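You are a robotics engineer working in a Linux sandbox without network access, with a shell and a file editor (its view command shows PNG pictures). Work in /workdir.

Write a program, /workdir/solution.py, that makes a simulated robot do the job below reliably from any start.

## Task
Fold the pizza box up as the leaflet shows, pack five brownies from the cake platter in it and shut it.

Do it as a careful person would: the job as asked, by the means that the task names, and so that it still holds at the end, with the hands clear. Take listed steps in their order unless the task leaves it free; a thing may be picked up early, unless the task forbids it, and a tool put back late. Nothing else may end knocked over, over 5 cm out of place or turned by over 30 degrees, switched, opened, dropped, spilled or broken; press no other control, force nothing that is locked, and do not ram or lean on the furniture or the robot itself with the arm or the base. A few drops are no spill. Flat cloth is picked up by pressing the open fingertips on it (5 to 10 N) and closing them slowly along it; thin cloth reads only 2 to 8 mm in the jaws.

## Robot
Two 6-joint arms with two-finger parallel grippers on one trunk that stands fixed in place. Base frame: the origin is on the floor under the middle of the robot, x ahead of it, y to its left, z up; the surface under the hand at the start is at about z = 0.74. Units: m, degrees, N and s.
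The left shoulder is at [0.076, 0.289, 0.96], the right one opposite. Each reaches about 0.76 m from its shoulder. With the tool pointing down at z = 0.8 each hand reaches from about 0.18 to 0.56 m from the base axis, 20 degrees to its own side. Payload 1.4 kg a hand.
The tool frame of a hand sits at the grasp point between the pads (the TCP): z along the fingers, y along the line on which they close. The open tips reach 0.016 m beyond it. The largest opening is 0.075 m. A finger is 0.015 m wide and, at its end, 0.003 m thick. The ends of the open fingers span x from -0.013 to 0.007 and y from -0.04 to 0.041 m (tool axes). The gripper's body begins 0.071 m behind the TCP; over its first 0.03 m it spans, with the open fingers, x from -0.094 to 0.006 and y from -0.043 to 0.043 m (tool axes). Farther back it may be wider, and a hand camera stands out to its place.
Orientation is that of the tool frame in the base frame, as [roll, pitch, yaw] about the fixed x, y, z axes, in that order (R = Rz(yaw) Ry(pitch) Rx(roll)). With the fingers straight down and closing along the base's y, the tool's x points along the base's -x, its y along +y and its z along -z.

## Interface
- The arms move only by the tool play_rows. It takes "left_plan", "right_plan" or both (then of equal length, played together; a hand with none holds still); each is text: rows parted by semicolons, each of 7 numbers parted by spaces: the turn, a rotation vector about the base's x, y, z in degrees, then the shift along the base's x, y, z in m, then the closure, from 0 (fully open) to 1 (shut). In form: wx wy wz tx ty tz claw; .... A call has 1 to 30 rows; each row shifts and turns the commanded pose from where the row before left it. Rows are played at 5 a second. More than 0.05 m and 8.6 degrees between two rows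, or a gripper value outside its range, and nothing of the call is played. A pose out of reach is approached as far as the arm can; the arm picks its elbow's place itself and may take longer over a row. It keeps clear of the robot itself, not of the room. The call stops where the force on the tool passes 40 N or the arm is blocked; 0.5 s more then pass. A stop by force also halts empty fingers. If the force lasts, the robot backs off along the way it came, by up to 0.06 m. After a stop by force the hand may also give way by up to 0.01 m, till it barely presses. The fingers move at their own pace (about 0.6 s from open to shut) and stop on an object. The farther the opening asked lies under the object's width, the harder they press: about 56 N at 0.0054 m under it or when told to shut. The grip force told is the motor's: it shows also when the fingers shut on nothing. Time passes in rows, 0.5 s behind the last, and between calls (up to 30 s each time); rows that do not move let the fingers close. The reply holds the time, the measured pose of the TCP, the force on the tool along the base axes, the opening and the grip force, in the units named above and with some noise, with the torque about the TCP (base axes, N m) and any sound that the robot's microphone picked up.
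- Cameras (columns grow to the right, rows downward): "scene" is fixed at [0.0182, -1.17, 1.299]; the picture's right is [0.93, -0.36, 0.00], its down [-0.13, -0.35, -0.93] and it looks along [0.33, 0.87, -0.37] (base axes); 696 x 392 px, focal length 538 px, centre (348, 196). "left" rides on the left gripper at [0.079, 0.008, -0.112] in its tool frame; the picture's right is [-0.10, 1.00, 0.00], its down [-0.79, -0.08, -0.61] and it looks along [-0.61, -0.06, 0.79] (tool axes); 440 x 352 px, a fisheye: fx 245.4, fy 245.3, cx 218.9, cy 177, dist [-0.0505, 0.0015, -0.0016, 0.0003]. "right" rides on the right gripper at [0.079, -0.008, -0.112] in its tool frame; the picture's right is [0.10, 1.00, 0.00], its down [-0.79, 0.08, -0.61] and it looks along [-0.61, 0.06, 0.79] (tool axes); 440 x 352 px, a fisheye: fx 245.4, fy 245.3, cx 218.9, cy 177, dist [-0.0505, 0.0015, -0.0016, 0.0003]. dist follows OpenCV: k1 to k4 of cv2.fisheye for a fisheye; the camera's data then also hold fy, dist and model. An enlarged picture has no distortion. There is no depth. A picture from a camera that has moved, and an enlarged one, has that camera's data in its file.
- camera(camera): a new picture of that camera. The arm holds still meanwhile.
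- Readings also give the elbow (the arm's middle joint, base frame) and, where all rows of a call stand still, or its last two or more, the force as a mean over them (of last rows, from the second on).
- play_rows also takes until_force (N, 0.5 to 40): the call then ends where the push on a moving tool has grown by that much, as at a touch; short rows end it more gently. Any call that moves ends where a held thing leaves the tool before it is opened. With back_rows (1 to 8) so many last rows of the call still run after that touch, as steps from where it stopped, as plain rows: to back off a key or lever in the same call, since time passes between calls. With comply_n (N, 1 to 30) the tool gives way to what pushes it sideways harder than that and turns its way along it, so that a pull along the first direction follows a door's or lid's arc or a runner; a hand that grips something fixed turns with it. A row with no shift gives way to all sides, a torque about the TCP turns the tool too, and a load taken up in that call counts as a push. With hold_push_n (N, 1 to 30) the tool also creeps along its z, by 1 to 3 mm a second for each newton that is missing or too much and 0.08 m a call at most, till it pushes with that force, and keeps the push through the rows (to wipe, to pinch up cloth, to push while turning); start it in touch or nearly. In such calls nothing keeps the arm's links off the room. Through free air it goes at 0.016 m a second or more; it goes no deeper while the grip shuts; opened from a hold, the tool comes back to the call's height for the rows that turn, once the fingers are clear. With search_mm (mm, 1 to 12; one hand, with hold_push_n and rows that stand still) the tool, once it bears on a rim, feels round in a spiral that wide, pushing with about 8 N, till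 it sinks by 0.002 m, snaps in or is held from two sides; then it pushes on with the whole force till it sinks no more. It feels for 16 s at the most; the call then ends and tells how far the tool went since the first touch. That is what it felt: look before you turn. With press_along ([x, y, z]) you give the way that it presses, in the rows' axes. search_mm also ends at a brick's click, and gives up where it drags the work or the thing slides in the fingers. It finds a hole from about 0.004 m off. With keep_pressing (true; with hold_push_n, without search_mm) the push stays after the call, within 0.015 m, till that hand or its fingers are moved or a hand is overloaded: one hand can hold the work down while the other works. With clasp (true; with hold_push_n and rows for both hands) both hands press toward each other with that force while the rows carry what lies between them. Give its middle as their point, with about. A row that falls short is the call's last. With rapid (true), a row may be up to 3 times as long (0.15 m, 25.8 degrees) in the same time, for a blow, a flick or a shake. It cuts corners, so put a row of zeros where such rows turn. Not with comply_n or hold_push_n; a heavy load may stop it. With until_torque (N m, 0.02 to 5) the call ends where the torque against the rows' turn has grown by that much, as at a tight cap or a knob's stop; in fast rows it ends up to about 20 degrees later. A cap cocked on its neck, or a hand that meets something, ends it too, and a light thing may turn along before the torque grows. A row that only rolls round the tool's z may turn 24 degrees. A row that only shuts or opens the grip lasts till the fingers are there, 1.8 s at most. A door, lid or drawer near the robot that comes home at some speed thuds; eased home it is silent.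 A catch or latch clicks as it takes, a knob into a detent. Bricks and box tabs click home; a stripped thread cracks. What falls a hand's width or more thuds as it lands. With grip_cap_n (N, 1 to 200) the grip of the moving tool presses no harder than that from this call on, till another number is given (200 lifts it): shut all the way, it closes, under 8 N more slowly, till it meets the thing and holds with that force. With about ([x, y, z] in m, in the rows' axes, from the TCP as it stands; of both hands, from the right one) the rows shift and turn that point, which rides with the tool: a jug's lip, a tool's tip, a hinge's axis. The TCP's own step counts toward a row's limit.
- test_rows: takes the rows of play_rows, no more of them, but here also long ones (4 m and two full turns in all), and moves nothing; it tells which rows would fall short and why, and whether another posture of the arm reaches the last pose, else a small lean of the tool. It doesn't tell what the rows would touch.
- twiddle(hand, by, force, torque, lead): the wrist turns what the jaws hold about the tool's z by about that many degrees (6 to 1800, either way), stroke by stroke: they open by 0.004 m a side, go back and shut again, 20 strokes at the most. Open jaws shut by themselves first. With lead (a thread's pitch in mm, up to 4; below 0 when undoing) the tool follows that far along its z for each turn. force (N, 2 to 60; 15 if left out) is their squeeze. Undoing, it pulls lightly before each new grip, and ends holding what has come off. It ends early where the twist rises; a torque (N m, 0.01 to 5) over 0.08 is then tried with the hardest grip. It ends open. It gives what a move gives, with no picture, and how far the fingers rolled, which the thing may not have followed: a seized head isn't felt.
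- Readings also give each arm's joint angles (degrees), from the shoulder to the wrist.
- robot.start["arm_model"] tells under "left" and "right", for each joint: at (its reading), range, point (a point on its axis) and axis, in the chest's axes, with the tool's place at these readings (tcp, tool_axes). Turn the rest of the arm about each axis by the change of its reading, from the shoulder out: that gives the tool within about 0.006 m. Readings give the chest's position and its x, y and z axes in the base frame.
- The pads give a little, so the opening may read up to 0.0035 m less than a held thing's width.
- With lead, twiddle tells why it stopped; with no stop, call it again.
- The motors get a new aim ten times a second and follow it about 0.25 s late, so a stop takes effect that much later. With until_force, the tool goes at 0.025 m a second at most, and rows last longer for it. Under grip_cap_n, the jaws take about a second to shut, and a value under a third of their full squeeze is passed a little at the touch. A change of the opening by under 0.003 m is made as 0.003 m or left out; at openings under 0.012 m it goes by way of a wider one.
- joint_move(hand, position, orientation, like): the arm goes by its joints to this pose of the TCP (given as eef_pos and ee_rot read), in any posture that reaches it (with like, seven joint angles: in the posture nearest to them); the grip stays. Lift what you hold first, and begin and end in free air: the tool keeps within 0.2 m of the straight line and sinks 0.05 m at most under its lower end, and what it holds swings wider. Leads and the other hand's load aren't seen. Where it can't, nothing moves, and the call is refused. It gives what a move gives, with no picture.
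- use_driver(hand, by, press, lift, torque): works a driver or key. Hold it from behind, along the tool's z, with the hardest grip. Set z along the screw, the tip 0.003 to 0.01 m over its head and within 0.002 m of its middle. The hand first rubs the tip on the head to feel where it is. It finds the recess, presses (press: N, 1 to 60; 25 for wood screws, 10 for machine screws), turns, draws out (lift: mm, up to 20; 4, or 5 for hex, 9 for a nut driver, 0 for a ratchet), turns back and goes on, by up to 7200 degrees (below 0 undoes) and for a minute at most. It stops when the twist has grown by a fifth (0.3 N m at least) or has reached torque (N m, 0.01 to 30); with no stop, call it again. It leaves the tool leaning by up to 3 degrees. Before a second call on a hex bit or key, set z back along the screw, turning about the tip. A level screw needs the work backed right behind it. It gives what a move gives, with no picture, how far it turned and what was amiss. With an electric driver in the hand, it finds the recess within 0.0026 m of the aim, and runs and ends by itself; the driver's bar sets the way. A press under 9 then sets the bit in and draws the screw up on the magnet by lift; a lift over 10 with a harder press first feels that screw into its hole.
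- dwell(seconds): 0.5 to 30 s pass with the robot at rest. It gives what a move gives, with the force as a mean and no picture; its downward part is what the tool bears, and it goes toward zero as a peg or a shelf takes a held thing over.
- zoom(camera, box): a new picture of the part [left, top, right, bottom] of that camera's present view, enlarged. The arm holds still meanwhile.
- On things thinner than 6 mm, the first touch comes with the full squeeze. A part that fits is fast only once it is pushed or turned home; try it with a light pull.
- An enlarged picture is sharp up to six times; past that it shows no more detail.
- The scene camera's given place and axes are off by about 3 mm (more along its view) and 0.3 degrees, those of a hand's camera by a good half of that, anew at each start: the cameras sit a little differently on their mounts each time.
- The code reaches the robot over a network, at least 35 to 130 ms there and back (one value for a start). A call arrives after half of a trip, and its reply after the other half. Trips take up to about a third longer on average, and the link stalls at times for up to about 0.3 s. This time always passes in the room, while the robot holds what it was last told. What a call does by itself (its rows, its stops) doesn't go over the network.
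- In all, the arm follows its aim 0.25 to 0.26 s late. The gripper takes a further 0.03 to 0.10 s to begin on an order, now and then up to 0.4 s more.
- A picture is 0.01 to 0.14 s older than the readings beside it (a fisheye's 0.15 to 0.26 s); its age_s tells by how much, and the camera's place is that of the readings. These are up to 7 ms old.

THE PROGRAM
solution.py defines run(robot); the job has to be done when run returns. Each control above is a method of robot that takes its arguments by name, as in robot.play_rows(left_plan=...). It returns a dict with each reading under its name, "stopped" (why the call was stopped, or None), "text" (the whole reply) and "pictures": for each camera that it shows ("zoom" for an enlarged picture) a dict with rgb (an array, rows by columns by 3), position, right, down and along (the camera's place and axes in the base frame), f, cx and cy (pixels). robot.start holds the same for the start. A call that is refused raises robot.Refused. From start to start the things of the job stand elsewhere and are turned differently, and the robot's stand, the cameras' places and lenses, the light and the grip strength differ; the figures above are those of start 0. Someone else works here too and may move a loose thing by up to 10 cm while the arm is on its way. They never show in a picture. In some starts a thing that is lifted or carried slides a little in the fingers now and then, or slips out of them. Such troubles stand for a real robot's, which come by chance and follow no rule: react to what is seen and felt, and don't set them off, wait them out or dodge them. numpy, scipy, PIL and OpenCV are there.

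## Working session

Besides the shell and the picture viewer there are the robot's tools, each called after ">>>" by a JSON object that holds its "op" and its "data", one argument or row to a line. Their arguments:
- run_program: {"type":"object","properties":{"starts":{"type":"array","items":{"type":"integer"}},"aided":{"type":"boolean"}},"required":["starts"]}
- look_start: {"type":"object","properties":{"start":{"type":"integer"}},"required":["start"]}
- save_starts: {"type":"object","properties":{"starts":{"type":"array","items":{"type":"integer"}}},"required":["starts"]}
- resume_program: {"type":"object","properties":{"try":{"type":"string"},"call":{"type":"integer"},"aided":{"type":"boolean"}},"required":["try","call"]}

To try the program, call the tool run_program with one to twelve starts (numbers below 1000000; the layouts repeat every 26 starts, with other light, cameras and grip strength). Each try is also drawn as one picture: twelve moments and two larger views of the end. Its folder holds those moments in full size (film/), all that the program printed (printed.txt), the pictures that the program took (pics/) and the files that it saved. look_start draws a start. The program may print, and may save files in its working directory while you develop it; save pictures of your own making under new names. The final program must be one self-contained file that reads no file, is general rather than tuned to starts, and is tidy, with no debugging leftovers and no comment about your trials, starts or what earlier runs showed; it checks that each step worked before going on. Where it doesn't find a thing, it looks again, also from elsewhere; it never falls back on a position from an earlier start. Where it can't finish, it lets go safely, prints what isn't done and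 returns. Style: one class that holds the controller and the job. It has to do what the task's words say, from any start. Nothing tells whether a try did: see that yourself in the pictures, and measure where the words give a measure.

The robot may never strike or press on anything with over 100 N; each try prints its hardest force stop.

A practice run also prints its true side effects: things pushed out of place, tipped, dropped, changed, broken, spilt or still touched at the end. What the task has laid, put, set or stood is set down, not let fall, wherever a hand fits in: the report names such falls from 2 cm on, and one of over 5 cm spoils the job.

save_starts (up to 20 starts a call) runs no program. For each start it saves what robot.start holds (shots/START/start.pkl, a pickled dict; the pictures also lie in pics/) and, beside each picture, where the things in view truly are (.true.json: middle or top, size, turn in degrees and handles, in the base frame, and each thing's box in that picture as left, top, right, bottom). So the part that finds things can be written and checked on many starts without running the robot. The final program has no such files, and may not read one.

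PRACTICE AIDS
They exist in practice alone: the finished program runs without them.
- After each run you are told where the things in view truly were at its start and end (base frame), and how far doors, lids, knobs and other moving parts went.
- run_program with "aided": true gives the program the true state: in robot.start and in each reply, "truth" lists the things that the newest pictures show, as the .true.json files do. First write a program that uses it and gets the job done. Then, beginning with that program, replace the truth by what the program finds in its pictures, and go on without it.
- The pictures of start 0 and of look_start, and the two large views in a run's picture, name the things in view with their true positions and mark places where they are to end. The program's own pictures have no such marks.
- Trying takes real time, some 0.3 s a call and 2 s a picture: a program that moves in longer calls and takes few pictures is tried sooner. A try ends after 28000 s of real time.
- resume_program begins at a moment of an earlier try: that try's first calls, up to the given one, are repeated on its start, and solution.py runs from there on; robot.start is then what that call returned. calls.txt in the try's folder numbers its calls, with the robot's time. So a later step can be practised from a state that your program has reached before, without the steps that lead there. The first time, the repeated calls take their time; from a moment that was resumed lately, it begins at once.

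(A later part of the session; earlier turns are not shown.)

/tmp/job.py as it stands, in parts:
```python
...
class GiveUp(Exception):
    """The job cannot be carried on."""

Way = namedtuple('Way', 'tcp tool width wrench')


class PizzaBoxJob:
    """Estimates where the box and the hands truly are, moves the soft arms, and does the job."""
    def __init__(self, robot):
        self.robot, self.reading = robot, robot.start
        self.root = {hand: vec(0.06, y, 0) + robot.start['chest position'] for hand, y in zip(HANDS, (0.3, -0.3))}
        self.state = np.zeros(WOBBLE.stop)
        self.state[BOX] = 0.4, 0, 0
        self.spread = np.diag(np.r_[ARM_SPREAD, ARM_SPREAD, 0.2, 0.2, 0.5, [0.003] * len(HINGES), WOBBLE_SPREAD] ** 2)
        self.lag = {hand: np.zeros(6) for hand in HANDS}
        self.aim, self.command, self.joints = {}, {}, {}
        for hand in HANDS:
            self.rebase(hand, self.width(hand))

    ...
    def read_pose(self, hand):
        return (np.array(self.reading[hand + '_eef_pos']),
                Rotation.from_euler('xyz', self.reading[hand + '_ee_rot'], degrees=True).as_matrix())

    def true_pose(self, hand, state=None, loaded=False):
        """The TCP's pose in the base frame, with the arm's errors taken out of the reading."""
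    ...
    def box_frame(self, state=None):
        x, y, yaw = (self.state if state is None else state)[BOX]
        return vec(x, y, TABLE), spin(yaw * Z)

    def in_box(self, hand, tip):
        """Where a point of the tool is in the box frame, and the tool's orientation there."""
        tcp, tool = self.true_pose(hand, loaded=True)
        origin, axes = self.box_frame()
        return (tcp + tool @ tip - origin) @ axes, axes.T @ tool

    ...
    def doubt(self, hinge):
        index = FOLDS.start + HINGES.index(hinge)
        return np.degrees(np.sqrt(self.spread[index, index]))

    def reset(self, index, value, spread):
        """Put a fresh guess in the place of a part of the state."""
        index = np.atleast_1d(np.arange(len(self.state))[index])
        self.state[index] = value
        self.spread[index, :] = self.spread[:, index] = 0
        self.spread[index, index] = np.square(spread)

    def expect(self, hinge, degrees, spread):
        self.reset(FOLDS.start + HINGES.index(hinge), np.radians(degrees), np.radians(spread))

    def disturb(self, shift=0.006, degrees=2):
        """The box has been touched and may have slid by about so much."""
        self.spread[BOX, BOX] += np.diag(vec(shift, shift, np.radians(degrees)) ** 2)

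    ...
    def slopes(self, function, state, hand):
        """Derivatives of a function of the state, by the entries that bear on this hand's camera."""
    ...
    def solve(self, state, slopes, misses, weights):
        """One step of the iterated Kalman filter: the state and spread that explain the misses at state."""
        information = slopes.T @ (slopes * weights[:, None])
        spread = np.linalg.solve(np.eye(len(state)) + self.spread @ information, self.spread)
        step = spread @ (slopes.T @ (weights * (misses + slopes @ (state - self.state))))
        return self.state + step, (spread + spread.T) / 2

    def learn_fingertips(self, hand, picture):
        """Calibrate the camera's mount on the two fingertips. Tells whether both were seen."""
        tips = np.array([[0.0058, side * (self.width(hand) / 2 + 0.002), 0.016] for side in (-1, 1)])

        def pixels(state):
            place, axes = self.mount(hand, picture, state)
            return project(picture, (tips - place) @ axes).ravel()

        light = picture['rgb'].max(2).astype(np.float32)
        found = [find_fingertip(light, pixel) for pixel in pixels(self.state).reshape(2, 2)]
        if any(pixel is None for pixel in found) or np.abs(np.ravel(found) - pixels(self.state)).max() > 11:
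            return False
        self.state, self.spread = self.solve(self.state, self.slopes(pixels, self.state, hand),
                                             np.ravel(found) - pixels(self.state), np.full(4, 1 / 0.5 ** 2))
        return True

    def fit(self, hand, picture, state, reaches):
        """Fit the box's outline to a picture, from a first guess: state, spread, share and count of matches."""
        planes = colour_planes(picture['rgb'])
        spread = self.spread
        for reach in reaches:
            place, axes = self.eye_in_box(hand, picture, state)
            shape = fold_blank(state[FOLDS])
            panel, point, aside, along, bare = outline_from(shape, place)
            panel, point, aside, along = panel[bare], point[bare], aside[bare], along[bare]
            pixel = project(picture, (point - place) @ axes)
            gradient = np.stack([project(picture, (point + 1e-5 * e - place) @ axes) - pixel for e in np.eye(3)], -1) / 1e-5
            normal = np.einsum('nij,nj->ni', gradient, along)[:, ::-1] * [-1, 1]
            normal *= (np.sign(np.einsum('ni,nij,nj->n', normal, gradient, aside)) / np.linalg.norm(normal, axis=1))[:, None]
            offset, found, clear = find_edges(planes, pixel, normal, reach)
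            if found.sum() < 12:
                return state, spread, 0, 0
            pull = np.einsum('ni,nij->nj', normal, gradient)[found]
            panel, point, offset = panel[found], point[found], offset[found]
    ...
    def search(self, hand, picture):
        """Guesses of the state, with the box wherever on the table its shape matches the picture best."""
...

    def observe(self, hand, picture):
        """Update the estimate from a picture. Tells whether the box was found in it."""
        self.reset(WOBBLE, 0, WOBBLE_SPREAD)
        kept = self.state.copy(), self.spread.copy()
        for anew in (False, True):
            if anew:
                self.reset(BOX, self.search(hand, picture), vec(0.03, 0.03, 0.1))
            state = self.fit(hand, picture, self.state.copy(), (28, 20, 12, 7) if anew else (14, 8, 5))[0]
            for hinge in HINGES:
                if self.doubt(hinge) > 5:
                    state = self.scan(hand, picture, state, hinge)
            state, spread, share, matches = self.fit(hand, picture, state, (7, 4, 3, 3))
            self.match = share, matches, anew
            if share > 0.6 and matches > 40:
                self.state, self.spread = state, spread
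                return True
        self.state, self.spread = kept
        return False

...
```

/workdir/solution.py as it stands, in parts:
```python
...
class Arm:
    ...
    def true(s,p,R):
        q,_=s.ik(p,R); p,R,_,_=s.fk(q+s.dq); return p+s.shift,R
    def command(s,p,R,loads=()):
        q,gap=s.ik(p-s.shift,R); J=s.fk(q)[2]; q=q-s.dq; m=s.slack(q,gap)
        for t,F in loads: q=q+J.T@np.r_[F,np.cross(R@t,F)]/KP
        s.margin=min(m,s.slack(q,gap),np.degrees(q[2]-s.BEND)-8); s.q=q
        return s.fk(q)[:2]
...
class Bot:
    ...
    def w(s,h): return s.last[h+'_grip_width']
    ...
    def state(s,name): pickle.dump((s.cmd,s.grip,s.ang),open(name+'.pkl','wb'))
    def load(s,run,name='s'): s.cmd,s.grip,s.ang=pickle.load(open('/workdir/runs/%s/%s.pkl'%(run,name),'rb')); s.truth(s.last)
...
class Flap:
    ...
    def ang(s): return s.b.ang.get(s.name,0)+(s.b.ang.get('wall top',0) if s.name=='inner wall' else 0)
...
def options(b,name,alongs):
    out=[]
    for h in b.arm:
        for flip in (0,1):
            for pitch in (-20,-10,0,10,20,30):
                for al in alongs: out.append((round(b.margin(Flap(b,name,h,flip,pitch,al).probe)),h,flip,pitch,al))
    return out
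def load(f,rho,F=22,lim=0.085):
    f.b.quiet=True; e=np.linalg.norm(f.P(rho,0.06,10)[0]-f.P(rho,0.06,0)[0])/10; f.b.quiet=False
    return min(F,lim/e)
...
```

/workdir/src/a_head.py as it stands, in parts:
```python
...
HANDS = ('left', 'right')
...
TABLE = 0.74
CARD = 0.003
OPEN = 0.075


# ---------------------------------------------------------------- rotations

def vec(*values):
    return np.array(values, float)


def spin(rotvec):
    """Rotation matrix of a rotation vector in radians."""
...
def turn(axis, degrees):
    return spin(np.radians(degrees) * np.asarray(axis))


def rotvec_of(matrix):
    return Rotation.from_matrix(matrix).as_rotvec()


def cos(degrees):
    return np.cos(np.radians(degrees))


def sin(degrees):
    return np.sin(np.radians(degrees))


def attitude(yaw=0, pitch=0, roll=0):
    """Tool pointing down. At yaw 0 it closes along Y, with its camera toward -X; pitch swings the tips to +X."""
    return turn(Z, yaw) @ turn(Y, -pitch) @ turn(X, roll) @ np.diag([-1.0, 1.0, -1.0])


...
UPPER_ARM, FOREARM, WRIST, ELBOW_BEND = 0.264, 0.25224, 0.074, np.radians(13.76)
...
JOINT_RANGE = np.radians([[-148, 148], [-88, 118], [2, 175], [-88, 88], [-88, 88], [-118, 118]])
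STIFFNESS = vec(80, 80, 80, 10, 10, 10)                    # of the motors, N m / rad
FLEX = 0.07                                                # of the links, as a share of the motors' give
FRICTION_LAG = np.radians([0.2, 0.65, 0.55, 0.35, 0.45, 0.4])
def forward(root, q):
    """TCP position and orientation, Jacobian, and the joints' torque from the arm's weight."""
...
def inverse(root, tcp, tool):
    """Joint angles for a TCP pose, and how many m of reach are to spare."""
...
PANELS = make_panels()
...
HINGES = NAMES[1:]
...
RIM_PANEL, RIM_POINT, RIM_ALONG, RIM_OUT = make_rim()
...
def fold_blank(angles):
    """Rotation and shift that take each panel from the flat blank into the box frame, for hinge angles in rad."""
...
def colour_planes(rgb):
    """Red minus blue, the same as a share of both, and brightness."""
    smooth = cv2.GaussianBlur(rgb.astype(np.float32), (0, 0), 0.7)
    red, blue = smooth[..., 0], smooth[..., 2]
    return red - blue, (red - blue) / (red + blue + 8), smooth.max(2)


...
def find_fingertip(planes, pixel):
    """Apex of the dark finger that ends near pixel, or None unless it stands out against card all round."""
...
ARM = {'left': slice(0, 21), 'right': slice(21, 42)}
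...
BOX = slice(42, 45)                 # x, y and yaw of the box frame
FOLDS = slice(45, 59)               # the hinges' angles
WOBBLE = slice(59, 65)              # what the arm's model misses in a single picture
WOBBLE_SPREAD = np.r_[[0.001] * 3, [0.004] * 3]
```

View /tmp/a.png

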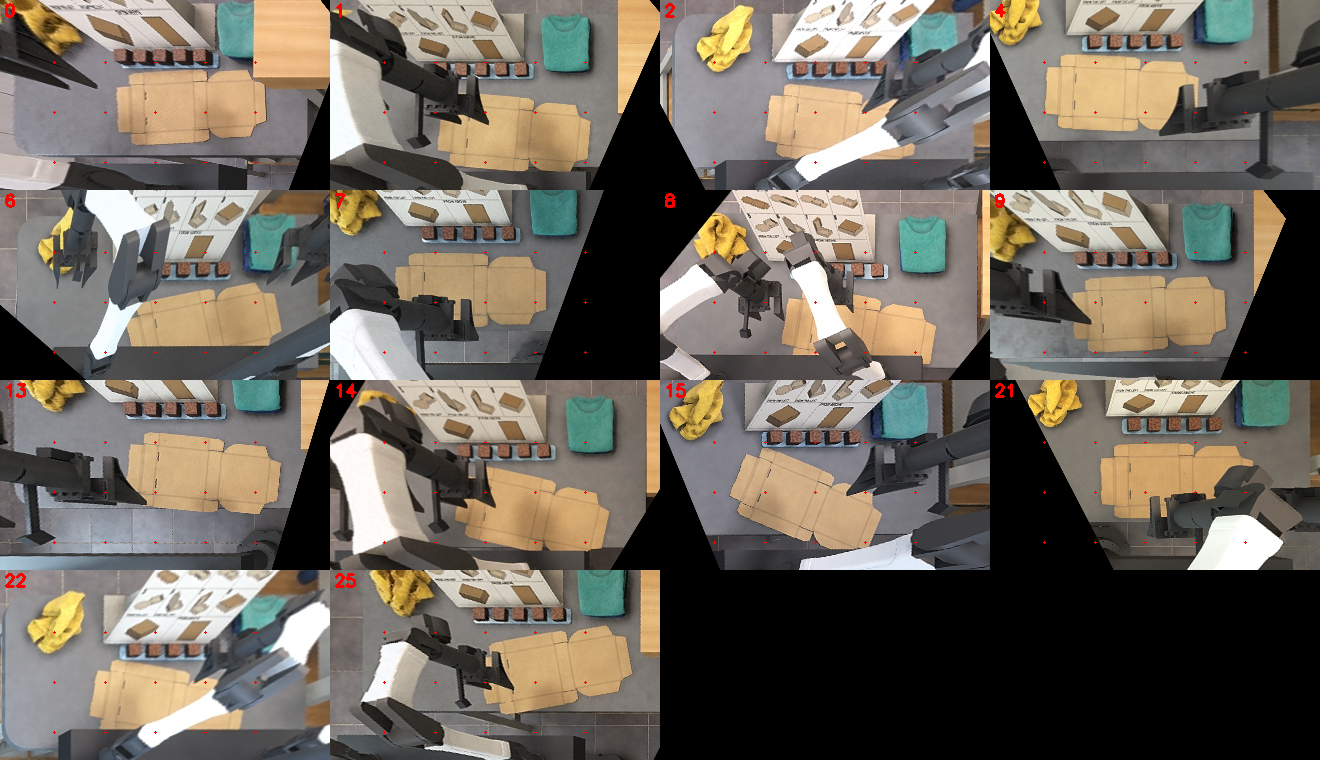

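```bash
cd /workdir
python3 - <<'E'
import re
p='src/b_see.py'; s=open(p).read()
s=s.replace("""        light = picture['rgb'].max(2).astype(np.float32)
        found = [find_fingertip(light, pixel) for pixel in pixels(self.state).reshape(2, 2)]
        if any(pixel is None for pixel in found) or np.abs(np.ravel(found) - pixels(self.state)).max() > 11:
            return False
        self.state, self.spread = self.solve(self.state, self.slopes(pixels, self.state, hand),
                                             np.ravel(found) - pixels(self.state), np.full(4, 1 / 0.5 ** 2))
        return True
""","""        planes = colour_planes(picture['rgb'])
        found = [find_fingertip(planes, pixel) for pixel in pixels(self.state).reshape(2, 2)]
        if all(pixel is not None for pixel in found):
            misses = np.ravel(found) - pixels(self.state)
            if np.abs(misses).max() < 11:
                self.state, self.spread = self.solve(self.state, self.slopes(pixels, self.state, hand), misses,
                                                     1 / vec(2, 1, 2, 1) ** 2)
""").replace("on the two fingertips. Tells whether both were seen.","on the two fingertips, if both are seen against the card.")
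s=s.replace("(self.width(hand) / 2 + 0.002), 0.016] for side","(self.width(hand) / 2 + 0.002), 0.0148] for side")
s=s.replace("""    def observe(self, hand, picture):
        \"\"\"Update the estimate from a picture. Tells whether the box was found in it.\"\"\"
        self.reset(WOBBLE, 0, WOBBLE_SPREAD)
        kept = self.state.copy(), self.spread.copy()
        for anew in (False, True):
""","""    def observe(self, hand, picture):
        \"\"\"Update the estimate from a picture. Tells whether the box was found in it.\"\"\"
        self.reset(WOBBLE, 0, WOBBLE_SPREAD)
        kept = self.state.copy(), self.spread.copy()
        for anew in (True,) if hand not in self.sighted else (False, True):
""").replace("""                self.state, self.spread = state, spread
                return True
        self.state, self.spread = kept""","""                self.state, self.spread = state, spread
                self.sighted.add(hand)
                return True
        self.state, self.spread = kept""").replace("""        self.lag = {hand""","""        self.sighted = set()
        self.lag = {hand""")
s=s.replace("""Way = namedtuple('Way', 'tcp tool width wrench')
""","""Way = namedtuple('Way', 'tcp tool width wrench')                # a waypoint: true pose, opening, push on the world
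Hold = namedtuple('Hold', 'hand hinge origin outward radius tool inner heel')    # how a hand straddles a crease
""")
open(p,'w').write(s)
p='src/a_head.py'; s=open(p).read()
s=s.replace("OPEN = 0.075\n","OPEN = 0.075\nTIP = np.array([-0.001, 0, 0.016])      # between the fingers' ends, in the tool frame\nNONE = np.zeros(3)\n")
open(p,'w').write(s)
E
cat > src/c_move.py <<'E'

    def snap(self, hand):
        return self.robot.camera(camera=hand)['pictures'][hand]

    def look(self, hand):
        """Find the box from where the hand is, or else from farther off."""
        side = 1 if hand == 'left' else -1
        for view in (None, (0.3, 0.1 * side, 0), (0.3, 0.25 * side, -40 * side), (0.3, -0.05 * side, -20 * side)):
            if view:
                self.glide(hand, Way(vec(*view[:2], TABLE + 0.26), attitude(view[2], -15), self.aim[hand].width, np.zeros(6)))
            picture = self.snap(hand)
            if self.observe(hand, picture):
                return picture
        raise GiveUp('the box is not to be seen')

    # ------------------------------------------------------------ moving the arms

    def way(self, point, tool, width, tip=TIP, force=NONE, at=None):
        """A waypoint, given in the box frame: the tool's point tip is there, and pushes with force (or at does)."""
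        origin, axes = self.box_frame()
        tool, force = axes @ tool, axes @ force
        return Way(origin + axes @ point - tool @ tip, tool, width,
                   np.r_[force, np.cross(tool @ (tip if at is None else at), force)])

    def motor_angles(self, hand, way):
        """The joints' readings at a waypoint, how far the command must lie beyond them, and the reach to spare."""
        errors = self.state[ARM[hand]]
        q, spare = inverse(self.root[hand] + errors[12:15], way.tcp, way.tool)
        jacobian, weight = forward(self.root[hand], q)[2:]
        give = jacobian.T @ way.wrench / STIFFNESS
        return q - errors[:6] - errors[6:12] * weight + FLEX * give, give, spare

    def margin(self, hand, ways):
        """How far these waypoints stay within the arm's limits, in degrees of its joints or mm of its reach."""
        margins = []
        for way in ways:
            q, give, spare = self.motor_angles(hand, way)
            margins += [spare * 1000 - 4, np.degrees(min(q[2], q[2] + give[2]) - ELBOW_BEND) - 8]
            margins += [np.degrees(min((a - JOINT_RANGE[:, 0]).min(), (JOINT_RANGE[:, 1] - a).min())) for a in (q, q + give)]
        return min(margins)

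    def rebase(self, hand, width, stopped=False):
        """Take the arm's present pose as the start of its next move."""
        q = inverse(self.root[hand], *self.read_pose(hand))[0]
        beyond = self.lag[hand]
        if stopped:
            felt = np.r_[self.reading[hand + '_contact_force'], self.reading[hand + '_ft_torque']]
            beyond = -forward(self.root[hand], q)[2].T @ felt / STIFFNESS
        self.joints[hand], self.command[hand] = q, forward(self.root[hand], q + beyond)[:2]
        self.aim[hand] = Way(*self.true_pose(hand), width, np.zeros(6))

    def rows(self, hand, ways, step, by_joints):
        """Rows through the waypoints, which allow for the give and the friction of the joints."""
        rows, root = [], self.root[hand]
        for way in ways:
            start = self.aim[hand]
            first, last = (sum(self.motor_angles(hand, end)[:2]) for end in (start, way))
            (from_tcp, from_tool), (to_tcp, to_tool) = forward(root, first)[:2], forward(root, last)[:2]
            swing = np.abs(last - first).max() if by_joints else np.linalg.norm(rotvec_of(to_tool @ from_tool.T))
            count = int(max(np.linalg.norm(to_tcp - from_tcp) / step, swing / (0.23 if by_joints else 0.115))) + 1
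            for share in np.arange(1, count + 1) / count:
                tcp, width, wrench = (start[k] + share * (way[k] - start[k]) for k in (0, 2, 3))
                if by_joints:
                    q, give = first + (last - first) * (1 - np.cos(np.pi * share) + 2 * share) / 4, 0
                else:
                    tool = spin(share * rotvec_of(way.tool @ start.tool.T)) @ start.tool
                    q, give, _ = self.motor_angles(hand, Way(tcp, tool, width, wrench))
                self.lag[hand] = np.clip(self.lag[hand] + 3 * (q - self.joints[hand]), -FRICTION_LAG, FRICTION_LAG)
                tcp, tool = forward(root, q + give + self.lag[hand])[:2]
                shift, rotation = tcp - self.command[hand][0], np.degrees(rotvec_of(tool @ self.command[hand][1].T))
                parts = int(max(np.linalg.norm(shift) / 0.049, np.linalg.norm(rotation) / 8.5) / (3 if by_joints else 1)) + 1
                rows += [np.r_[rotation / parts, shift / parts, np.clip(1 - width / OPEN, 0, 1)]] * parts
                self.joints[hand], self.command[hand] = q, (tcp, tool)
            self.aim[hand] = way
        return rows

    def move(self, plans, step=0.035, still=0, by_joints=False, **options):
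        """Play each hand's waypoints. Tells whether they were played to their end."""
        rows = {hand: self.rows(hand, ways, step, by_joints) for hand, ways in plans.items()}
        count = max(map(len, rows.values())) + still
        for plan in rows.values():
            plan += [np.r_[np.zeros(6), plan[-1][6]]] * (count - len(plan))
        if by_joints:
            options['rapid'] = True
        for first in range(0, count, 30):
            texts = {hand + '_plan': ';'.join(' '.join('%.5f' % value for value in row) for row in plan[first:first + 30])
                     for hand, plan in rows.items()}
            self.reading = self.robot.play_rows(**texts, **options)
            if self.reading['stopped'] or 'out of reach' in self.reading['text']:
                for hand in plans:
                    self.rebase(hand, self.aim[hand].width, stopped=True)
                return False
        return True

    def settle(self, plans, tolerance=0.0015, **options):
        """Move through free air, and correct the last pose till it is met. Tells whether it nearly is."""
        self.move(plans, still=1, **options)
        for attempt in range(3):
            for hand, ways in plans.items():
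                self.rebase(hand, ways[-1].width)
            miss = max(np.linalg.norm(self.aim[hand].tcp - ways[-1].tcp) for hand, ways in plans.items())
            if miss < tolerance or attempt == 2:
                return miss < max(tolerance, 0.005)
            self.move({hand: ways[-1:] for hand, ways in plans.items()}, still=1)

    def ceiling(self):
        """The height above which a fingertip passes over the box."""
        turns, shifts = fold_blank(self.state[FOLDS])
        return TABLE + 0.045 + (np.einsum('nij,nj->ni', turns[RIM_PANEL], RIM_POINT) + shifts[RIM_PANEL])[:, 2].max()

    def glide(self, hand, way, tolerance=0.02, **others):
        """Travel to a waypoint in free air, over the top of the box; other hands may travel along."""
        plans = {}
        for name, end in {hand: way, **others}.items():
            height = max(self.ceiling(), TABLE + 0.075)
            over = [each._replace(tcp=vec(*each.tcp[:2], height), wrench=np.zeros(6))
                    for each in (self.aim[name], end) if each.tcp[2] < height - 0.01]
            plans[name] = over + [end]
        return self.settle(plans, tolerance, step=0.06, by_joints=True)

    def park(self, hand):
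        spot = Way(vec(0.3, 0.45 if hand == 'left' else -0.45, TABLE + 0.24), attitude(), OPEN, np.zeros(6))
        if np.linalg.norm(self.aim[hand].tcp - spot.tcp) > 0.03:
            self.glide(hand, spot)
E
cat > src/d_job.py <<'E'

    # ------------------------------------------------------------ laying the blank ready

    def survey(self):
        """Find the blank, and calibrate both arms on it from several sides."""
        for hand in HANDS:
            self.reset(BOX, self.search(hand, self.reading['pictures'][hand]), vec(0.03, 0.03, 0.1))
        for hand, other, side in (('left', 'right', 1), ('right', 'left', -1)):
            self.park(other)
            middle = self.state[BOX][1] - 0.09
            for x, y, height, yaw, pitch in ((0.3, 0.05, 0.24, 0, -15), (0.33, 0.17, 0.16, -80, 0), (0.36, 0.05, 0.1, 35, 5)):
                self.glide(hand, Way(vec(x, np.clip(middle * side + y, -0.03, 0.35) * side, TABLE + height),
                                     attitude(yaw * side, pitch), OPEN, np.zeros(6)))
                self.learn_fingertips(hand, self.look(hand))

    def slide_box(self, x, y, tolerance=0.006):
        """Slide the box, with a finger of each hand on it, till it lies square to the robot at this place."""
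        for _ in range(4):
            start = self.state[BOX].copy()
            change = vec(x, y, 0) - start
            if abs(change[0]) < tolerance and abs(change[1]) < 0.025 and abs(change[2]) < np.radians(2):
                return
            across = np.clip(0.34 - (start[0] + x) / 2, -0.04, 0.04)
            spots = {'left': vec(across, 0.13 if self.angle('inner wall') < 3 else 0.04, CARD), 'right': vec(across, -0.24, CARD)}
            tools = {hand: self.steady_tool(hand, spots[hand], (start, start + change)) for hand in HANDS}

            def touch(hand, height=0.0, force=NONE):
                return self.way(spots[hand] + height * Z, tools[hand], 0, force=force)

            self.glide('left', touch('left', 0.03), 0.006, right=touch('right', 0.03))
            self.move({hand: [touch(hand, 0.008)] for hand in HANDS}, step=0.012)
            self.move({hand: [touch(hand), touch(hand, force=-9 * Z)] for hand in HANDS}, step=0.006)
            count = int(max(np.linalg.norm(change[:2]), 0.25 * abs(change[2])) / 0.012) + 2
            plans = {hand: [] for hand in HANDS}
            for share in np.arange(1, count + 1) / count:
                self.state[BOX] = start + share * change
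                for hand in HANDS:
                    heading = np.r_[change[:2], 0] @ self.box_frame()[1] + change[2] * np.cross(Z, spots[hand])
                    plans[hand].append(touch(hand, force=3.5 * heading / np.linalg.norm(heading) - 9 * Z))
            self.move(plans, still=1)
            self.settle({hand: [touch(hand), touch(hand, 0.1)._replace(width=OPEN)] for hand in HANDS}, 0.02)
            self.disturb(0.01, 3)
            for hand in HANDS:
                self.look(hand)
        raise GiveUp('the box does not slide into place')

    def steady_tool(self, hand, spot, places):
        """The most upright tool with which a hand reaches a spot of the box at each of these places of the box."""
        kept, best = self.state[BOX].copy(), None
        for pitch in (0, 10, 20, 30, 40):
            for yaw in (0, -20, 20, -40, 40):
                ways = []
                for place in places:
                    self.state[BOX] = place
                    ways += [self.way(spot + height * Z, attitude(yaw, pitch), 0, force=-force * Z) for height, force in ((0, 12), (0.1, 0))]
                score = min(self.margin(hand, ways), 15) - 0.1 * pitch - 0.02 * abs(yaw)
                if best is None or score > best[0]:
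                    best = score, attitude(yaw, pitch)
        self.state[BOX] = kept
        return best[1]

    # ------------------------------------------------------------ creasing a panel that lies on the table

    def straddle(self, hinge, hand, yaw, pitch, along):
        """A hold with one fingertip inside the crease and the other beyond the panel's edge."""
        panel, tool = PANELS[hinge], attitude(yaw, pitch)
        return Hold(hand, hinge, panel.hinge + along * np.abs(np.cross(panel.outward, Z)) + CARD * Z, panel.outward,
                    ((panel.outline - panel.hinge) @ panel.outward).max(), tool, -np.sign(tool[:, 1] @ panel.outward),
                    np.clip(pitch, -1, 1) * 0.006 - 0.001)

    def pinch_way(self, hold, inset, lean, width, press=0, outer=0, lift=0, squeeze=0, bias=0):
        """The inner fingertip stands inset from the crease and the hand leans inward about it."""
        tips = [vec(hold.heel, side * (width / 2 + 0.001), TIP[2]) for side in (hold.inner, -hold.inner)]
        way = self.way(hold.origin - inset * hold.outward + lift * Z, turn(np.cross(hold.outward, Z), lean) @ hold.tool,
                       max(width - squeeze, 0), tips[0], -press * Z - bias * hold.outward, tips[0] + outer * (tips[1] - tips[0]))
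        return way

    def pinch_state(self, hold):
        """How far the inner fingertip is inside the crease, and the hand's lean."""
        point, tool = self.in_box(hold.hand, vec(hold.heel, hold.inner * (self.width(hold.hand) / 2 + 0.001), TIP[2]))
        return (hold.origin - point) @ hold.outward, np.degrees(np.arcsin(-hold.inner * tool[2, 1]))

    def choose_hold(self, hinge, hand, alongs):
        def score(hold):
            return self.margin(hand, [self.pinch_way(hold, *pose) for pose in (
                (0.018, -2, OPEN, 20), (0.025, 32, 0.055, 18), (0.045, 32, 0.03, 18), (0.018, 0, OPEN, 0, 0, 0.09))])

        base = 90 if PANELS[hinge].outward[0] else 0
        holds = [(min(score(hold), 12) - 0.15 * abs(pitch) - 20 * abs(along), index, hold) for index, (pitch, along, hold) in enumerate(
            (pitch, along, self.straddle(hinge, hand, yaw, pitch, along))
            for yaw in (base, base - 180) for pitch in (-20, -10, 0, 10, 20, 30) for along in alongs)]
        return max(holds)[2]

    def bearable(self, hold, lean, press):
        """The push, up to press, for which the command stays near enough to the tool."""
        ends = [forward(self.root[hold.hand], sum(self.motor_angles(hold.hand, self.pinch_way(hold, 0.025, lean, 0.06, push))[:2]))[0]
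                for push in (0, 10)]
        return min(press, 0.085 * 10 / np.linalg.norm(ends[1] - ends[0]))

    LEAN, PRESS, SQUEEZE, BIAS, FIRST_SQUEEZE = 32, 20, 9, 3, 13

    def stroke(self, hold, bend):
        """Pinch the panel's edge and lean the hand, which lifts the panel; then close on it till it is bent so far."""
        hand, angle = hold.hand, self.angle(hold.hinge)
        out, rise = hold.radius * cos(angle) + CARD / 2 * sin(angle), hold.radius * sin(angle)
        inset = min(0.048, 0.070 - out)
        width, flat = min(OPEN, inset + out + 0.012), angle < 5
        press, outer = self.bearable(hold, 0, self.PRESS), 0.3 * flat
        self.settle({hand: [self.pinch_way(hold, inset, -2.3, width, lift=lift) for lift in (rise + 0.03, rise + 0.012)]},
                    grip_cap_n=200)
        self.move({hand: [self.pinch_way(hold, inset, -2.3, width, lift=lift) for lift in np.linspace(rise + 0.012, 0.008, int(rise / 0.012) + 2)[1:]]
                   + [self.pinch_way(hold, inset, -2.3, width, lift=lift) for lift in (0.004, 0)]
                   + [self.pinch_way(hold, inset, -2.3, width, share * press, outer) for share in (0.2, 0.45, 0.7, 1)]})
        inset = self.pinch_state(hold)[0]
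        top = self.LEAN
        leans = np.linspace(0, top, 6)
        angles = np.arange(angle, 150)
        spans, rises = inset + hold.radius * cos(angles), hold.radius * sin(angles)
        chords = np.sqrt(np.maximum(spans ** 2 + rises ** 2 - rise ** 2, 1e-6))
        turned = np.degrees(np.arctan2(rises, spans) - np.arctan2(rise, chords))
        valid = slice(0, max(2, turned.argmax() + 1))
        widths = np.interp(leans, turned[valid], chords[valid])
        cap = self.FIRST_SQUEEZE if flat else self.SQUEEZE
        self.move({hand: [self.pinch_way(hold, inset, -2.3, width if flat else widths[0], press, outer,
                                         squeeze=0.012 + (width - widths[0]) * flat)] * 4}, grip_cap_n=cap)
        self.move({hand: [self.pinch_way(hold, inset, lean, span, self.bearable(hold, lean, self.PRESS), squeeze=0.02, bias=self.BIAS)
                          for lean, span in zip(leans, widths)]}, step=0.045)
        reached = np.interp(top, turned[valid], angles[valid])
        press = self.bearable(hold, top, self.PRESS)
        if angle > 22:
            inset, lean = self.pinch_state(hold)
            last = inset * sin(bend) / sin(bend - lean)
            self.move({hand: [self.pinch_way(hold, inset, top, span, press, squeeze=0.001, bias=self.BIAS)
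                              for span in [*np.linspace(self.width(hand) - 0.005, last, 5), last, last, last]]}, grip_cap_n=0.65 * press)
            reached = bend
        span = self.width(hand)
        self.move({hand: [self.pinch_way(hold, inset, top, (span + OPEN) / 2, 10), self.pinch_way(hold, inset, top, OPEN, 5),
                          self.pinch_way(hold, inset, top, OPEN, lift=0.005), self.pinch_way(hold, inset, 0.6 * top, OPEN, lift=0.04),
                          self.pinch_way(hold, inset, 0, OPEN, lift=0.09)]}, still=2, grip_cap_n=200)
        self.rebase(hand, OPEN)
        rest = max(0.62 * (reached - 15), angle)
        self.expect(hold.hinge, (angle + rest) / 2, max((rest - angle) / 3, 6))
        self.disturb()

    def crease(self, hinge, hand, alongs, goal, bend):
        """Raise a panel stroke by stroke till it stays at goal."""
        for _ in range(8):
            hold = self.choose_hold(hinge, hand, alongs)
            self.glide(hand, self.pinch_way(hold, 0.02, 0, OPEN, lift=0.09)) if _ == 0 else None
            self.look(hand)
            if self.angle(hinge) > goal:
                return
            self.stroke(hold, bend)
        raise GiveUp('the %s does not stay up' % hinge)
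E
cat > dev/wrap.py <<'E'


# ---------------------------------------------------------------- DEV
import os, sys, pickle, glob, traceback
np.set_printoptions(precision=1, suppress=True, linewidth=220)
START = int(re.findall(r'start(\d+)', os.getcwd())[-1]) if 'start' in os.getcwd() else -1
def short(n): return {'front wall':'FW','wall top':'WT','inner wall':'IW','back wall':'BW','lid':'L','flap':'FL'}.get(n) or n[0]+''.join(w[0] for w in n.split()[1:]).upper()
def own(n): return n[10:].replace('left', 'far').replace('right', 'near').replace('lid wing', 'wing').replace('lid flap', 'flap')
class Spy:
    def __init__(s, robot):
        s.r, s.start, s.n, s.Refused = robot, robot.start, 0, robot.Refused
        s.ang, s.seen, s.box, s.br, s.t, s.tilt = {}, {}, None, [], 0, 0; s.take(robot.start)
    def take(s, r):
        s.t = r.get('time_s', s.t); T = r.get('truth') or []
        s.seen = {own(t['name']): t['now'] for t in T if 'now' in t}; s.ang.update(s.seen)
        for t in T:
            if t['name'] == 'pizza box': s.box = vec(*t['centre'][:2], (t['yaw'] + 360) % 360 - 180); s.tilt = t['tilt']
        b = [t for t in T if t['name'] == 'brownie']
        if b: s.br = b
    def __getattr__(s, name):
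        def f(**k):
            r = getattr(s.r, name)(**k); s.n += 1; s.take(r); s.last = r; return r
        return f
class Dev(PizzaBoxJob):
    SAVE = None
    def __init__(s, robot, resume=None):
        s.out = open('log.txt', 'w', buffering=1); s.snaps = {}; s.pics = []; s.told = {}
        super().__init__(Spy(robot))
        if resume:
            S = pickle.load(open(glob.glob('/workdir/runs/%s_start%d' % (resume, START))[0] + '/snaps.pkl', 'rb'))
            t = min(S, key=lambda t: abs(t - robot.start['time_s'])); d = pickle.loads(S[t]); s.robot.n = d.pop('n'); s.robot.ang = {**d.pop('ang'), **s.robot.ang}
            s.__dict__.update(d); s.snaps[t] = S[t]; s.say('resumed at call', s.robot.n, 't', t, robot.start['time_s'])
    def say(s, *a): print(*a, file=s.out)
    def keep(s):
        d = {k: v for k, v in s.__dict__.items() if k not in ('robot', 'out', 'snaps', 'pics', 'told')}
        d['reading'] = {k: v for k, v in s.reading.items() if k != 'pictures'}
        s.snaps[s.robot.t] = pickle.dumps({**d, 'n': s.robot.n, 'ang': dict(s.robot.ang)})
    def where(s):
        fr = [f for f in traceback.extract_stack() if f.name not in ('move', 'where', 'observe', 'head', 'settle', 'glide', 'look', '<module>', 'run', 'main')]
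        return '%s:%d' % (fr[-1].name[:9], fr[-1].lineno)
    def head(s):
        R = s.robot; ch = {n: v for n, v in R.seen.items() if abs(v - s.told.get(n, 0)) >= 1}; s.told.update(ch)
        b = '' if R.box is None else ' B%.0f,%.0f,%.1f%s' % (R.box[0] * 1e3, R.box[1] * 1e3, R.box[2], ' tilt%s' % R.tilt if R.tilt else '')
        if b == s.told.get('b'): b = ''
        else: s.told['b'] = b
        return '#%d t%.0f %s%s %s' % (R.n, R.t, s.where(), b, ' '.join('%s=%.0f' % (short(n), v) for n, v in ch.items()))
    def move(s, plans, **k):
        ok = super().move(plans, **k); o = ''
        for h in plans:
            p, T = s.in_box(h, TIP); F = np.array(s.reading[h + '_contact_force']) @ s.box_frame()[1]
            o += ' |%s %.0f,%.0f,%.0f w%.1f g%.0f F%.0f,%.0f,%.0f' % (h[0], *p * 1e3, s.width(h) * 1e3, s.reading[h + '_gripper_force'], *F)
            hold = s.__dict__.get('hold')
            if hold and hold.hand == h: d, l = s.pinch_state(hold); o += ' d%.0f l%.0f' % (d * 1e3, l)
        x = [l for l in s.reading['text'].split('\n') if 'out of reach' in l or 'ound' in l[:8] or 'heard' in l]
        s.say(s.head() + o, (s.reading['stopped'] or '')[-110:], *[l[-150:] for l in x]); s.keep()
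        return ok
    def rebase(s, *a, **k):
        super().rebase(*a, **k)
        if len(s.aim) == 2: s.keep()
    def observe(s, hand, picture):
        s.pics.append(dict(n=s.robot.n, hand=hand, pic=picture, state=s.state.copy(), spread=s.spread.copy(), reading={k: v for k, v in s.reading.items() if k not in ('pictures', 'truth')}, aim=dict(s.aim), sighted=set(s.sighted), ang=dict(s.robot.ang), box=s.robot.box))
        ok = super().observe(hand, picture); R = s.robot; e = s.state[BOX]
        A = ' '.join('%s~%.0f(%.0f)±%.0f' % (short(n), s.angle(n), R.ang.get(n, 0), s.doubt(n)) for n in HINGES if max(abs(s.angle(n)), abs(R.ang.get(n, 0))) > 1.5)
        s.say(s.head(), 'SEE', hand[0], 'ok' if ok else 'FAIL', '%.2f %d %s' % (s.match[0], s.match[1], 'anew' * s.match[2]), 'est %.0f,%.0f,%.1f' % (e[0] * 1e3, e[1] * 1e3, np.degrees(e[2])), A); s.keep()
        return ok
    def stroke(s, hold, *a, **k):
        s.hold = hold
        try: return super().stroke(hold, *a, **k)
        finally: s.hold = None
    def mark(s, tag):
        R = s.robot; m = 'MARK %s #%d t%.0f ' % (tag, R.n, R.t) + ' '.join('%s=%.0f' % (short(n), v) for n, v in R.ang.items() if abs(v) > 1.5); s.say(m); print(m); s.keep()
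def main(robot, steps, resume=None, cls=None):
    j = (cls or Dev)(robot, resume)
    try: steps(j)
    except GiveUp as e: print('GIVEUP', e); j.say('GIVEUP', e)
    except Exception: print(traceback.format_exc()[-700:]); j.say(traceback.format_exc())
    j.mark('end'); pickle.dump(j.snaps, open('snaps.pkl', 'wb')); pickle.dump([{**p, 'aim': {h: tuple(w) for h, w in p['aim'].items()}} for p in j.pics], open('pics.pkl', 'wb'))
E
python3 - <<'E'
p='/workdir/dev/wrap.py'; s=open(p).read()
s=s.replace("""if k not in ('robot', 'out', 'snaps', 'pics', 'told')}
""","""if k not in ('robot', 'out', 'snaps', 'pics', 'told', 'hold')}
        d['aim'] = {h: tuple(w) for h, w in s.aim.items()}
""").replace("s.__dict__.update(d);","d['aim'] = {h: Way(*w) for h, w in d['aim'].items()}; s.__dict__.update(d);")
open(p,'w').write(s)
E
cat > dev/mk.sh <<'E'
#!/bin/bash
cd /workdir; cat src/[a-y]_*.py dev/wrap.py $1 > solution.py; cp solution.py /tmp/job.py; python3 -m py_compile solution.py && rm -rf __pycache__
E
chmod +x dev/mk.sh
cat > /tmp/e.py <<'E'
def steps(j):
    bx=np.mean([t['centre'][0] for t in j.robot.br]) if j.robot.br else 0.615
    j.survey(); j.mark('survey')
    gauge=j.state[BOX][0]-j.robot.box[0]
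    j.slide_box(gauge+{515:0.312,565:0.36,615:0.39,665:0.40,715:0.42}[int(round((bx-0.015)/0.05)*50+15)],0.06); j.mark('slid')
    j.park('right')
    j.crease('far side','left',(0,0.03,0.06),70,138); j.mark('far')
def run(robot): main(robot,steps)
E
dev/mk.sh /tmp/e.py
cat > dev/fake.py <<'E'
# offline dry run: kinematics only, pictures are skipped
import sys,os,pickle,numpy as np
os.makedirs('/tmp/dry',exist_ok=True); os.chdir('/tmp/dry'); sys.path.insert(0,'/tmp')
import job as J
from scipy.spatial.transform import Rotation as R
class Fake:
    Refused=RuntimeError
    def __init__(s,n):
        import json,glob
        s.start=pickle.load(open('/workdir/shots/%d/start.pkl'%n,'rb')); s.r=dict(s.start)
        s.start['truth']=json.load(open(glob.glob('/workdir/shots/%d/**/*scene*.true.json'%n,recursive=True)[0])); s.t=0
    def play_rows(s,left_plan=None,right_plan=None,rapid=False,**k):
        r=dict(s.r); r['text']=''; r['stopped']=None
        for h,p in(('left',left_plan),('right',right_plan)):
            if not p: continue
            rows=np.array([[float(v) for v in x.split()] for x in p.split(';')]); assert len(rows)<=30
            P=np.array(r[h+'_eef_pos']); M=R.from_euler('xyz',r[h+'_ee_rot'],degrees=True)
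            for x in rows:
                assert np.linalg.norm(x[:3])<=8.6*(3 if rapid else 1) and np.linalg.norm(x[3:6])<=0.05*(3 if rapid else 1)
                P=P+x[3:6]; M=R.from_rotvec(np.radians(x[:3]))*M
            r[h+'_eef_pos']=P; r[h+'_ee_rot']=M.as_euler('xyz',degrees=True); r[h+'_grip_width']=0.075*(1-rows[-1,6]); n=len(rows)
        s.t+=n*0.2+0.6; r['time_s']=s.t; r.pop('truth',None); s.r=r; return r
    def camera(s,camera): return {'pictures':{camera:s.start['pictures'][camera]}}
    def dwell(s,seconds): return s.r
def obs(s,hand,picture): s.match=(1,0,False); return True
J.PizzaBoxJob.observe=obs; J.PizzaBoxJob.learn_fingertips=lambda *a:None
J.FRICTION_LAG[:]=0
if __name__=='__main__':
    for n in sys.argv[1:]: J.run(Fake(int(n)))
E
time python3 dev/fake.py 13; head -50 /tmp/dry/log.txt
```

```text
Traceback (most recent call last):
  File "/workdir/dev/fake.py", line 29, in <module>
    for n in sys.argv[1:]: J.run(Fake(int(n)))
                           ~~~~~^^^^^^^^^^^^^^
  File "/tmp/job.py", line 864, in run
    def run(robot): main(robot,steps)
                    ~~~~^^^^^^^^^^^^^
  File "/tmp/job.py", line 852, in main
    j = (cls or Dev)(robot, resume)
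  File "/tmp/job.py", line 806, in __init__
    super().__init__(Spy(robot))
                     ~~~^^^^^^^
  File "/tmp/job.py", line 790, in __init__
    s.ang, s.seen, s.box, s.br, s.t, s.tilt = {}, {}, None, [], 0, 0; s.take(robot.start)
                                                                      ~~~~~~^^^^^^^^^^^^^
  File "/tmp/job.py", line 795, in take
    if t['name'] == 'pizza box': s.box = vec(*t['centre'][:2], (t['yaw'] + 360) % 360 - 180); s.tilt = t['tilt']
       ~^^^^^^^^
TypeError: string indices must be integers, not 'str'

real	0m0.825s
user	0m0.699s
sys	0m0.114s
```

```bash
cd /workdir; sed -i "s/recursive=True)\[0\])); s.t=0/recursive=True)[0]))['things']; s.t=0/" dev/fake.py; time python3 dev/fake.py 13; head -60 /tmp/dry/log.txt
```

```text
MARK survey #14 t17 
MARK slid #21 t30 
MARK far #57 t92 
MARK end #57 t92 
#1 t2 park:624 B476,-110,-6.0  |r -151,-341,224 w75.0 g0 F-1,0,-0 
#2 t4 survey:636  |l -185,78,224 w75.0 g0 F-0,0,0 
#3 t4 survey:638  SEE l ok 1.00 0  est 475,-120,-4.0 
#4 t6 survey:636  |l -151,79,144 w75.0 g0 F-0,0,0 
#5 t6 survey:638  SEE l ok 1.00 0  est 475,-120,-4.0 
#6 t8 survey:636  |l -119,83,84 w75.0 g0 F-0,0,0 
#7 t8 survey:638  SEE l ok 1.00 0  est 475,-120,-4.0 
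#8 t11 park:624  |l -213,556,224 w75.0 g0 F-0,0,0 
#9 t12 survey:636  |r -168,-152,224 w75.0 g0 F-1,0,-0 
#10 t12 survey:638  SEE r ok 1.00 0  est 475,-120,-4.0 
#11 t15 survey:636  |r -129,-239,144 w75.0 g0 F-1,0,-0 
#12 t15 survey:638  SEE r ok 1.00 0  est 475,-120,-4.0 
#13 t17 survey:636  |r -103,-149,84 w75.0 g0 F-1,0,-0 
#14 t17 survey:638  SEE r ok 1.00 0  est 475,-120,-4.0 
MARK survey #14 t17 
#15 t20 slide_box:654  |l -40,130,33 w0.0 g0 F-0,0,0 |r -40,-240,33 w0.0 g0 F-1,0,-0 
#16 t21 slide_box:655  |l -40,130,11 w0.0 g0 F-0,0,0 |r -40,-240,11 w0.0 g0 F-1,0,-0 
#17 t24 slide_box:656  |l -60,144,-28 w0.0 g0 F-0,0,0 |r -47,-239,-16 w0.0 g0 F-1,0,-0 
#18 t28 slide_box:664  |l -75,157,-14 w0.0 g0 F-0,0,0 |r -48,-226,-12 w0.0 g0 F-1,0,-0 
#19 t30 slide_box:665  |l -40,130,103 w75.0 g0 F-0,0,0 |r -40,-240,103 w75.0 g0 F-1,0,-0 
#20 t30 slide_box:668  SEE l ok 1.00 0  est 419,60,0.0 
#21 t30 slide_box:668  SEE r ok 1.00 0  est 419,60,0.0 
MARK slid #21 t30 
#22 t32 park:624  |r -118,-510,224 w75.0 g0 F-1,0,-0 
#23 t34 crease:773  |l 115,54,94 w75.0 g0 F-0,0,0 
#24 t34 crease:774  SEE l ok 1.00 0  est 419,60,0.0 
#25 t35 stroke:733  |l 116,54,14 w75.0 g0 F-0,0,0 d19 l-2 
#26 t37 stroke:735  |l 75,89,-73 w75.0 g0 F-0,0,0 d59 l-9 
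#27 t39 stroke:748  |l 37,90,-63 w75.0 g0 F-0,0,0 d97 l-9 
#28 t41 stroke:750  |l -7,82,-38 w71.1 g0 F-0,0,0 d138 l15 
#29 t44 stroke:761  |l 76,54,94 w75.0 g0 F-0,0,0 d59 l-0 
#30 t44 crease:774  SEE l ok 1.00 0  est 419,60,0.0 fS~17(0)±11
#31 t45 stroke:733  |l 115,54,29 w75.0 g0 F-0,0,0 d20 l-2 
#32 t47 stroke:735  |l 88,88,-70 w75.0 g0 F-0,0,0 d46 l-6 
#33 t49 stroke:748  |l 80,87,-66 w75.0 g0 F-0,0,0 d55 l-4 
#34 t51 stroke:750  |l -5,82,-44 w52.5 g0 F-0,0,0 d127 l14 
#35 t54 stroke:761  |l 88,54,94 w75.0 g0 F-0,0,0 d46 l-0 
#36 t54 crease:774  SEE l ok 1.00 0  est 419,60,0.0 fS~29(0)±8
#37 t55 stroke:733  |l 111,54,40 w75.0 g0 F-0,0,0 d24 l-2 
#38 t58 stroke:735  |l 85,88,-69 w75.0 g0 F-0,0,0 d50 l-6 
#39 t59 stroke:748  |l 76,87,-65 w75.0 g0 F-0,0,0 d59 l-4 
#40 t61 stroke:750  |l -25,84,-51 w22.3 g0 F-0,0,0 d133 l13 
#41 t63 stroke:757  |l -67,85,-24 w75.0 g0 F-0,0,0 d200 l16 
#42 t66 stroke:761  |l 2,54,94 w75.0 g0 F-0,0,0 d133 l-0 
#43 t66 crease:774  SEE l ok 1.00 0  est 419,60,0.0 fS~53(0)±16
#44 t68 stroke:733  |l 97,54,56 w75.0 g0 F-0,0,0 d38 l-2 
#45 t70 stroke:735  |l 72,88,-66 w75.0 g0 F-0,0,0 d63 l-6 
#46 t72 stroke:748  |l 63,87,-61 w75.0 g0 F-0,0,0 d71 l-4 
#47 t74 stroke:750  |l -26,84,-45 w41.8 g0 F-0,0,0 d143 l14 
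#48 t76 stroke:757  |l -73,85,-21 w75.0 g0 F-0,0,0 d205 l16 
#49 t79 stroke:761  |l -9,54,94 w75.0 g0 F-0,0,0 d143 l-0 
#50 t79 crease:774  SEE l ok 1.00 0  est 419,60,0.0 fS~64(0)±8
#51 t81 stroke:733  |l 88,54,61 w75.0 g0 F-0,0,0 d47 l-2 
#52 t83 stroke:735  |l 64,88,-64 w75.0 g0 F-0,0,0 d71 l-6 
#53 t85 stroke:748  |l 55,87,-59 w75.0 g0 F-0,0,0 d80 l-4 
#54 t86 stroke:750  |l -29,84,-41 w50.5 g0 F-0,0,0 d151 l14 
#55 t89 stroke:757  |l -77,85,-19 w75.0 g0 F-0,0,0 d209 l16 
#56 t92 stroke:761  |l -16,54,94 w75.0 g0 F-0,0,0 d151 l-0 
#57 t92 crease:774  SEE l ok 1.00 0  est 419,60,0.0 fS~70(0)±6
MARK far #57 t92 
real	0m2.321s
user	0m2.369s
sys	0m0.120s
```

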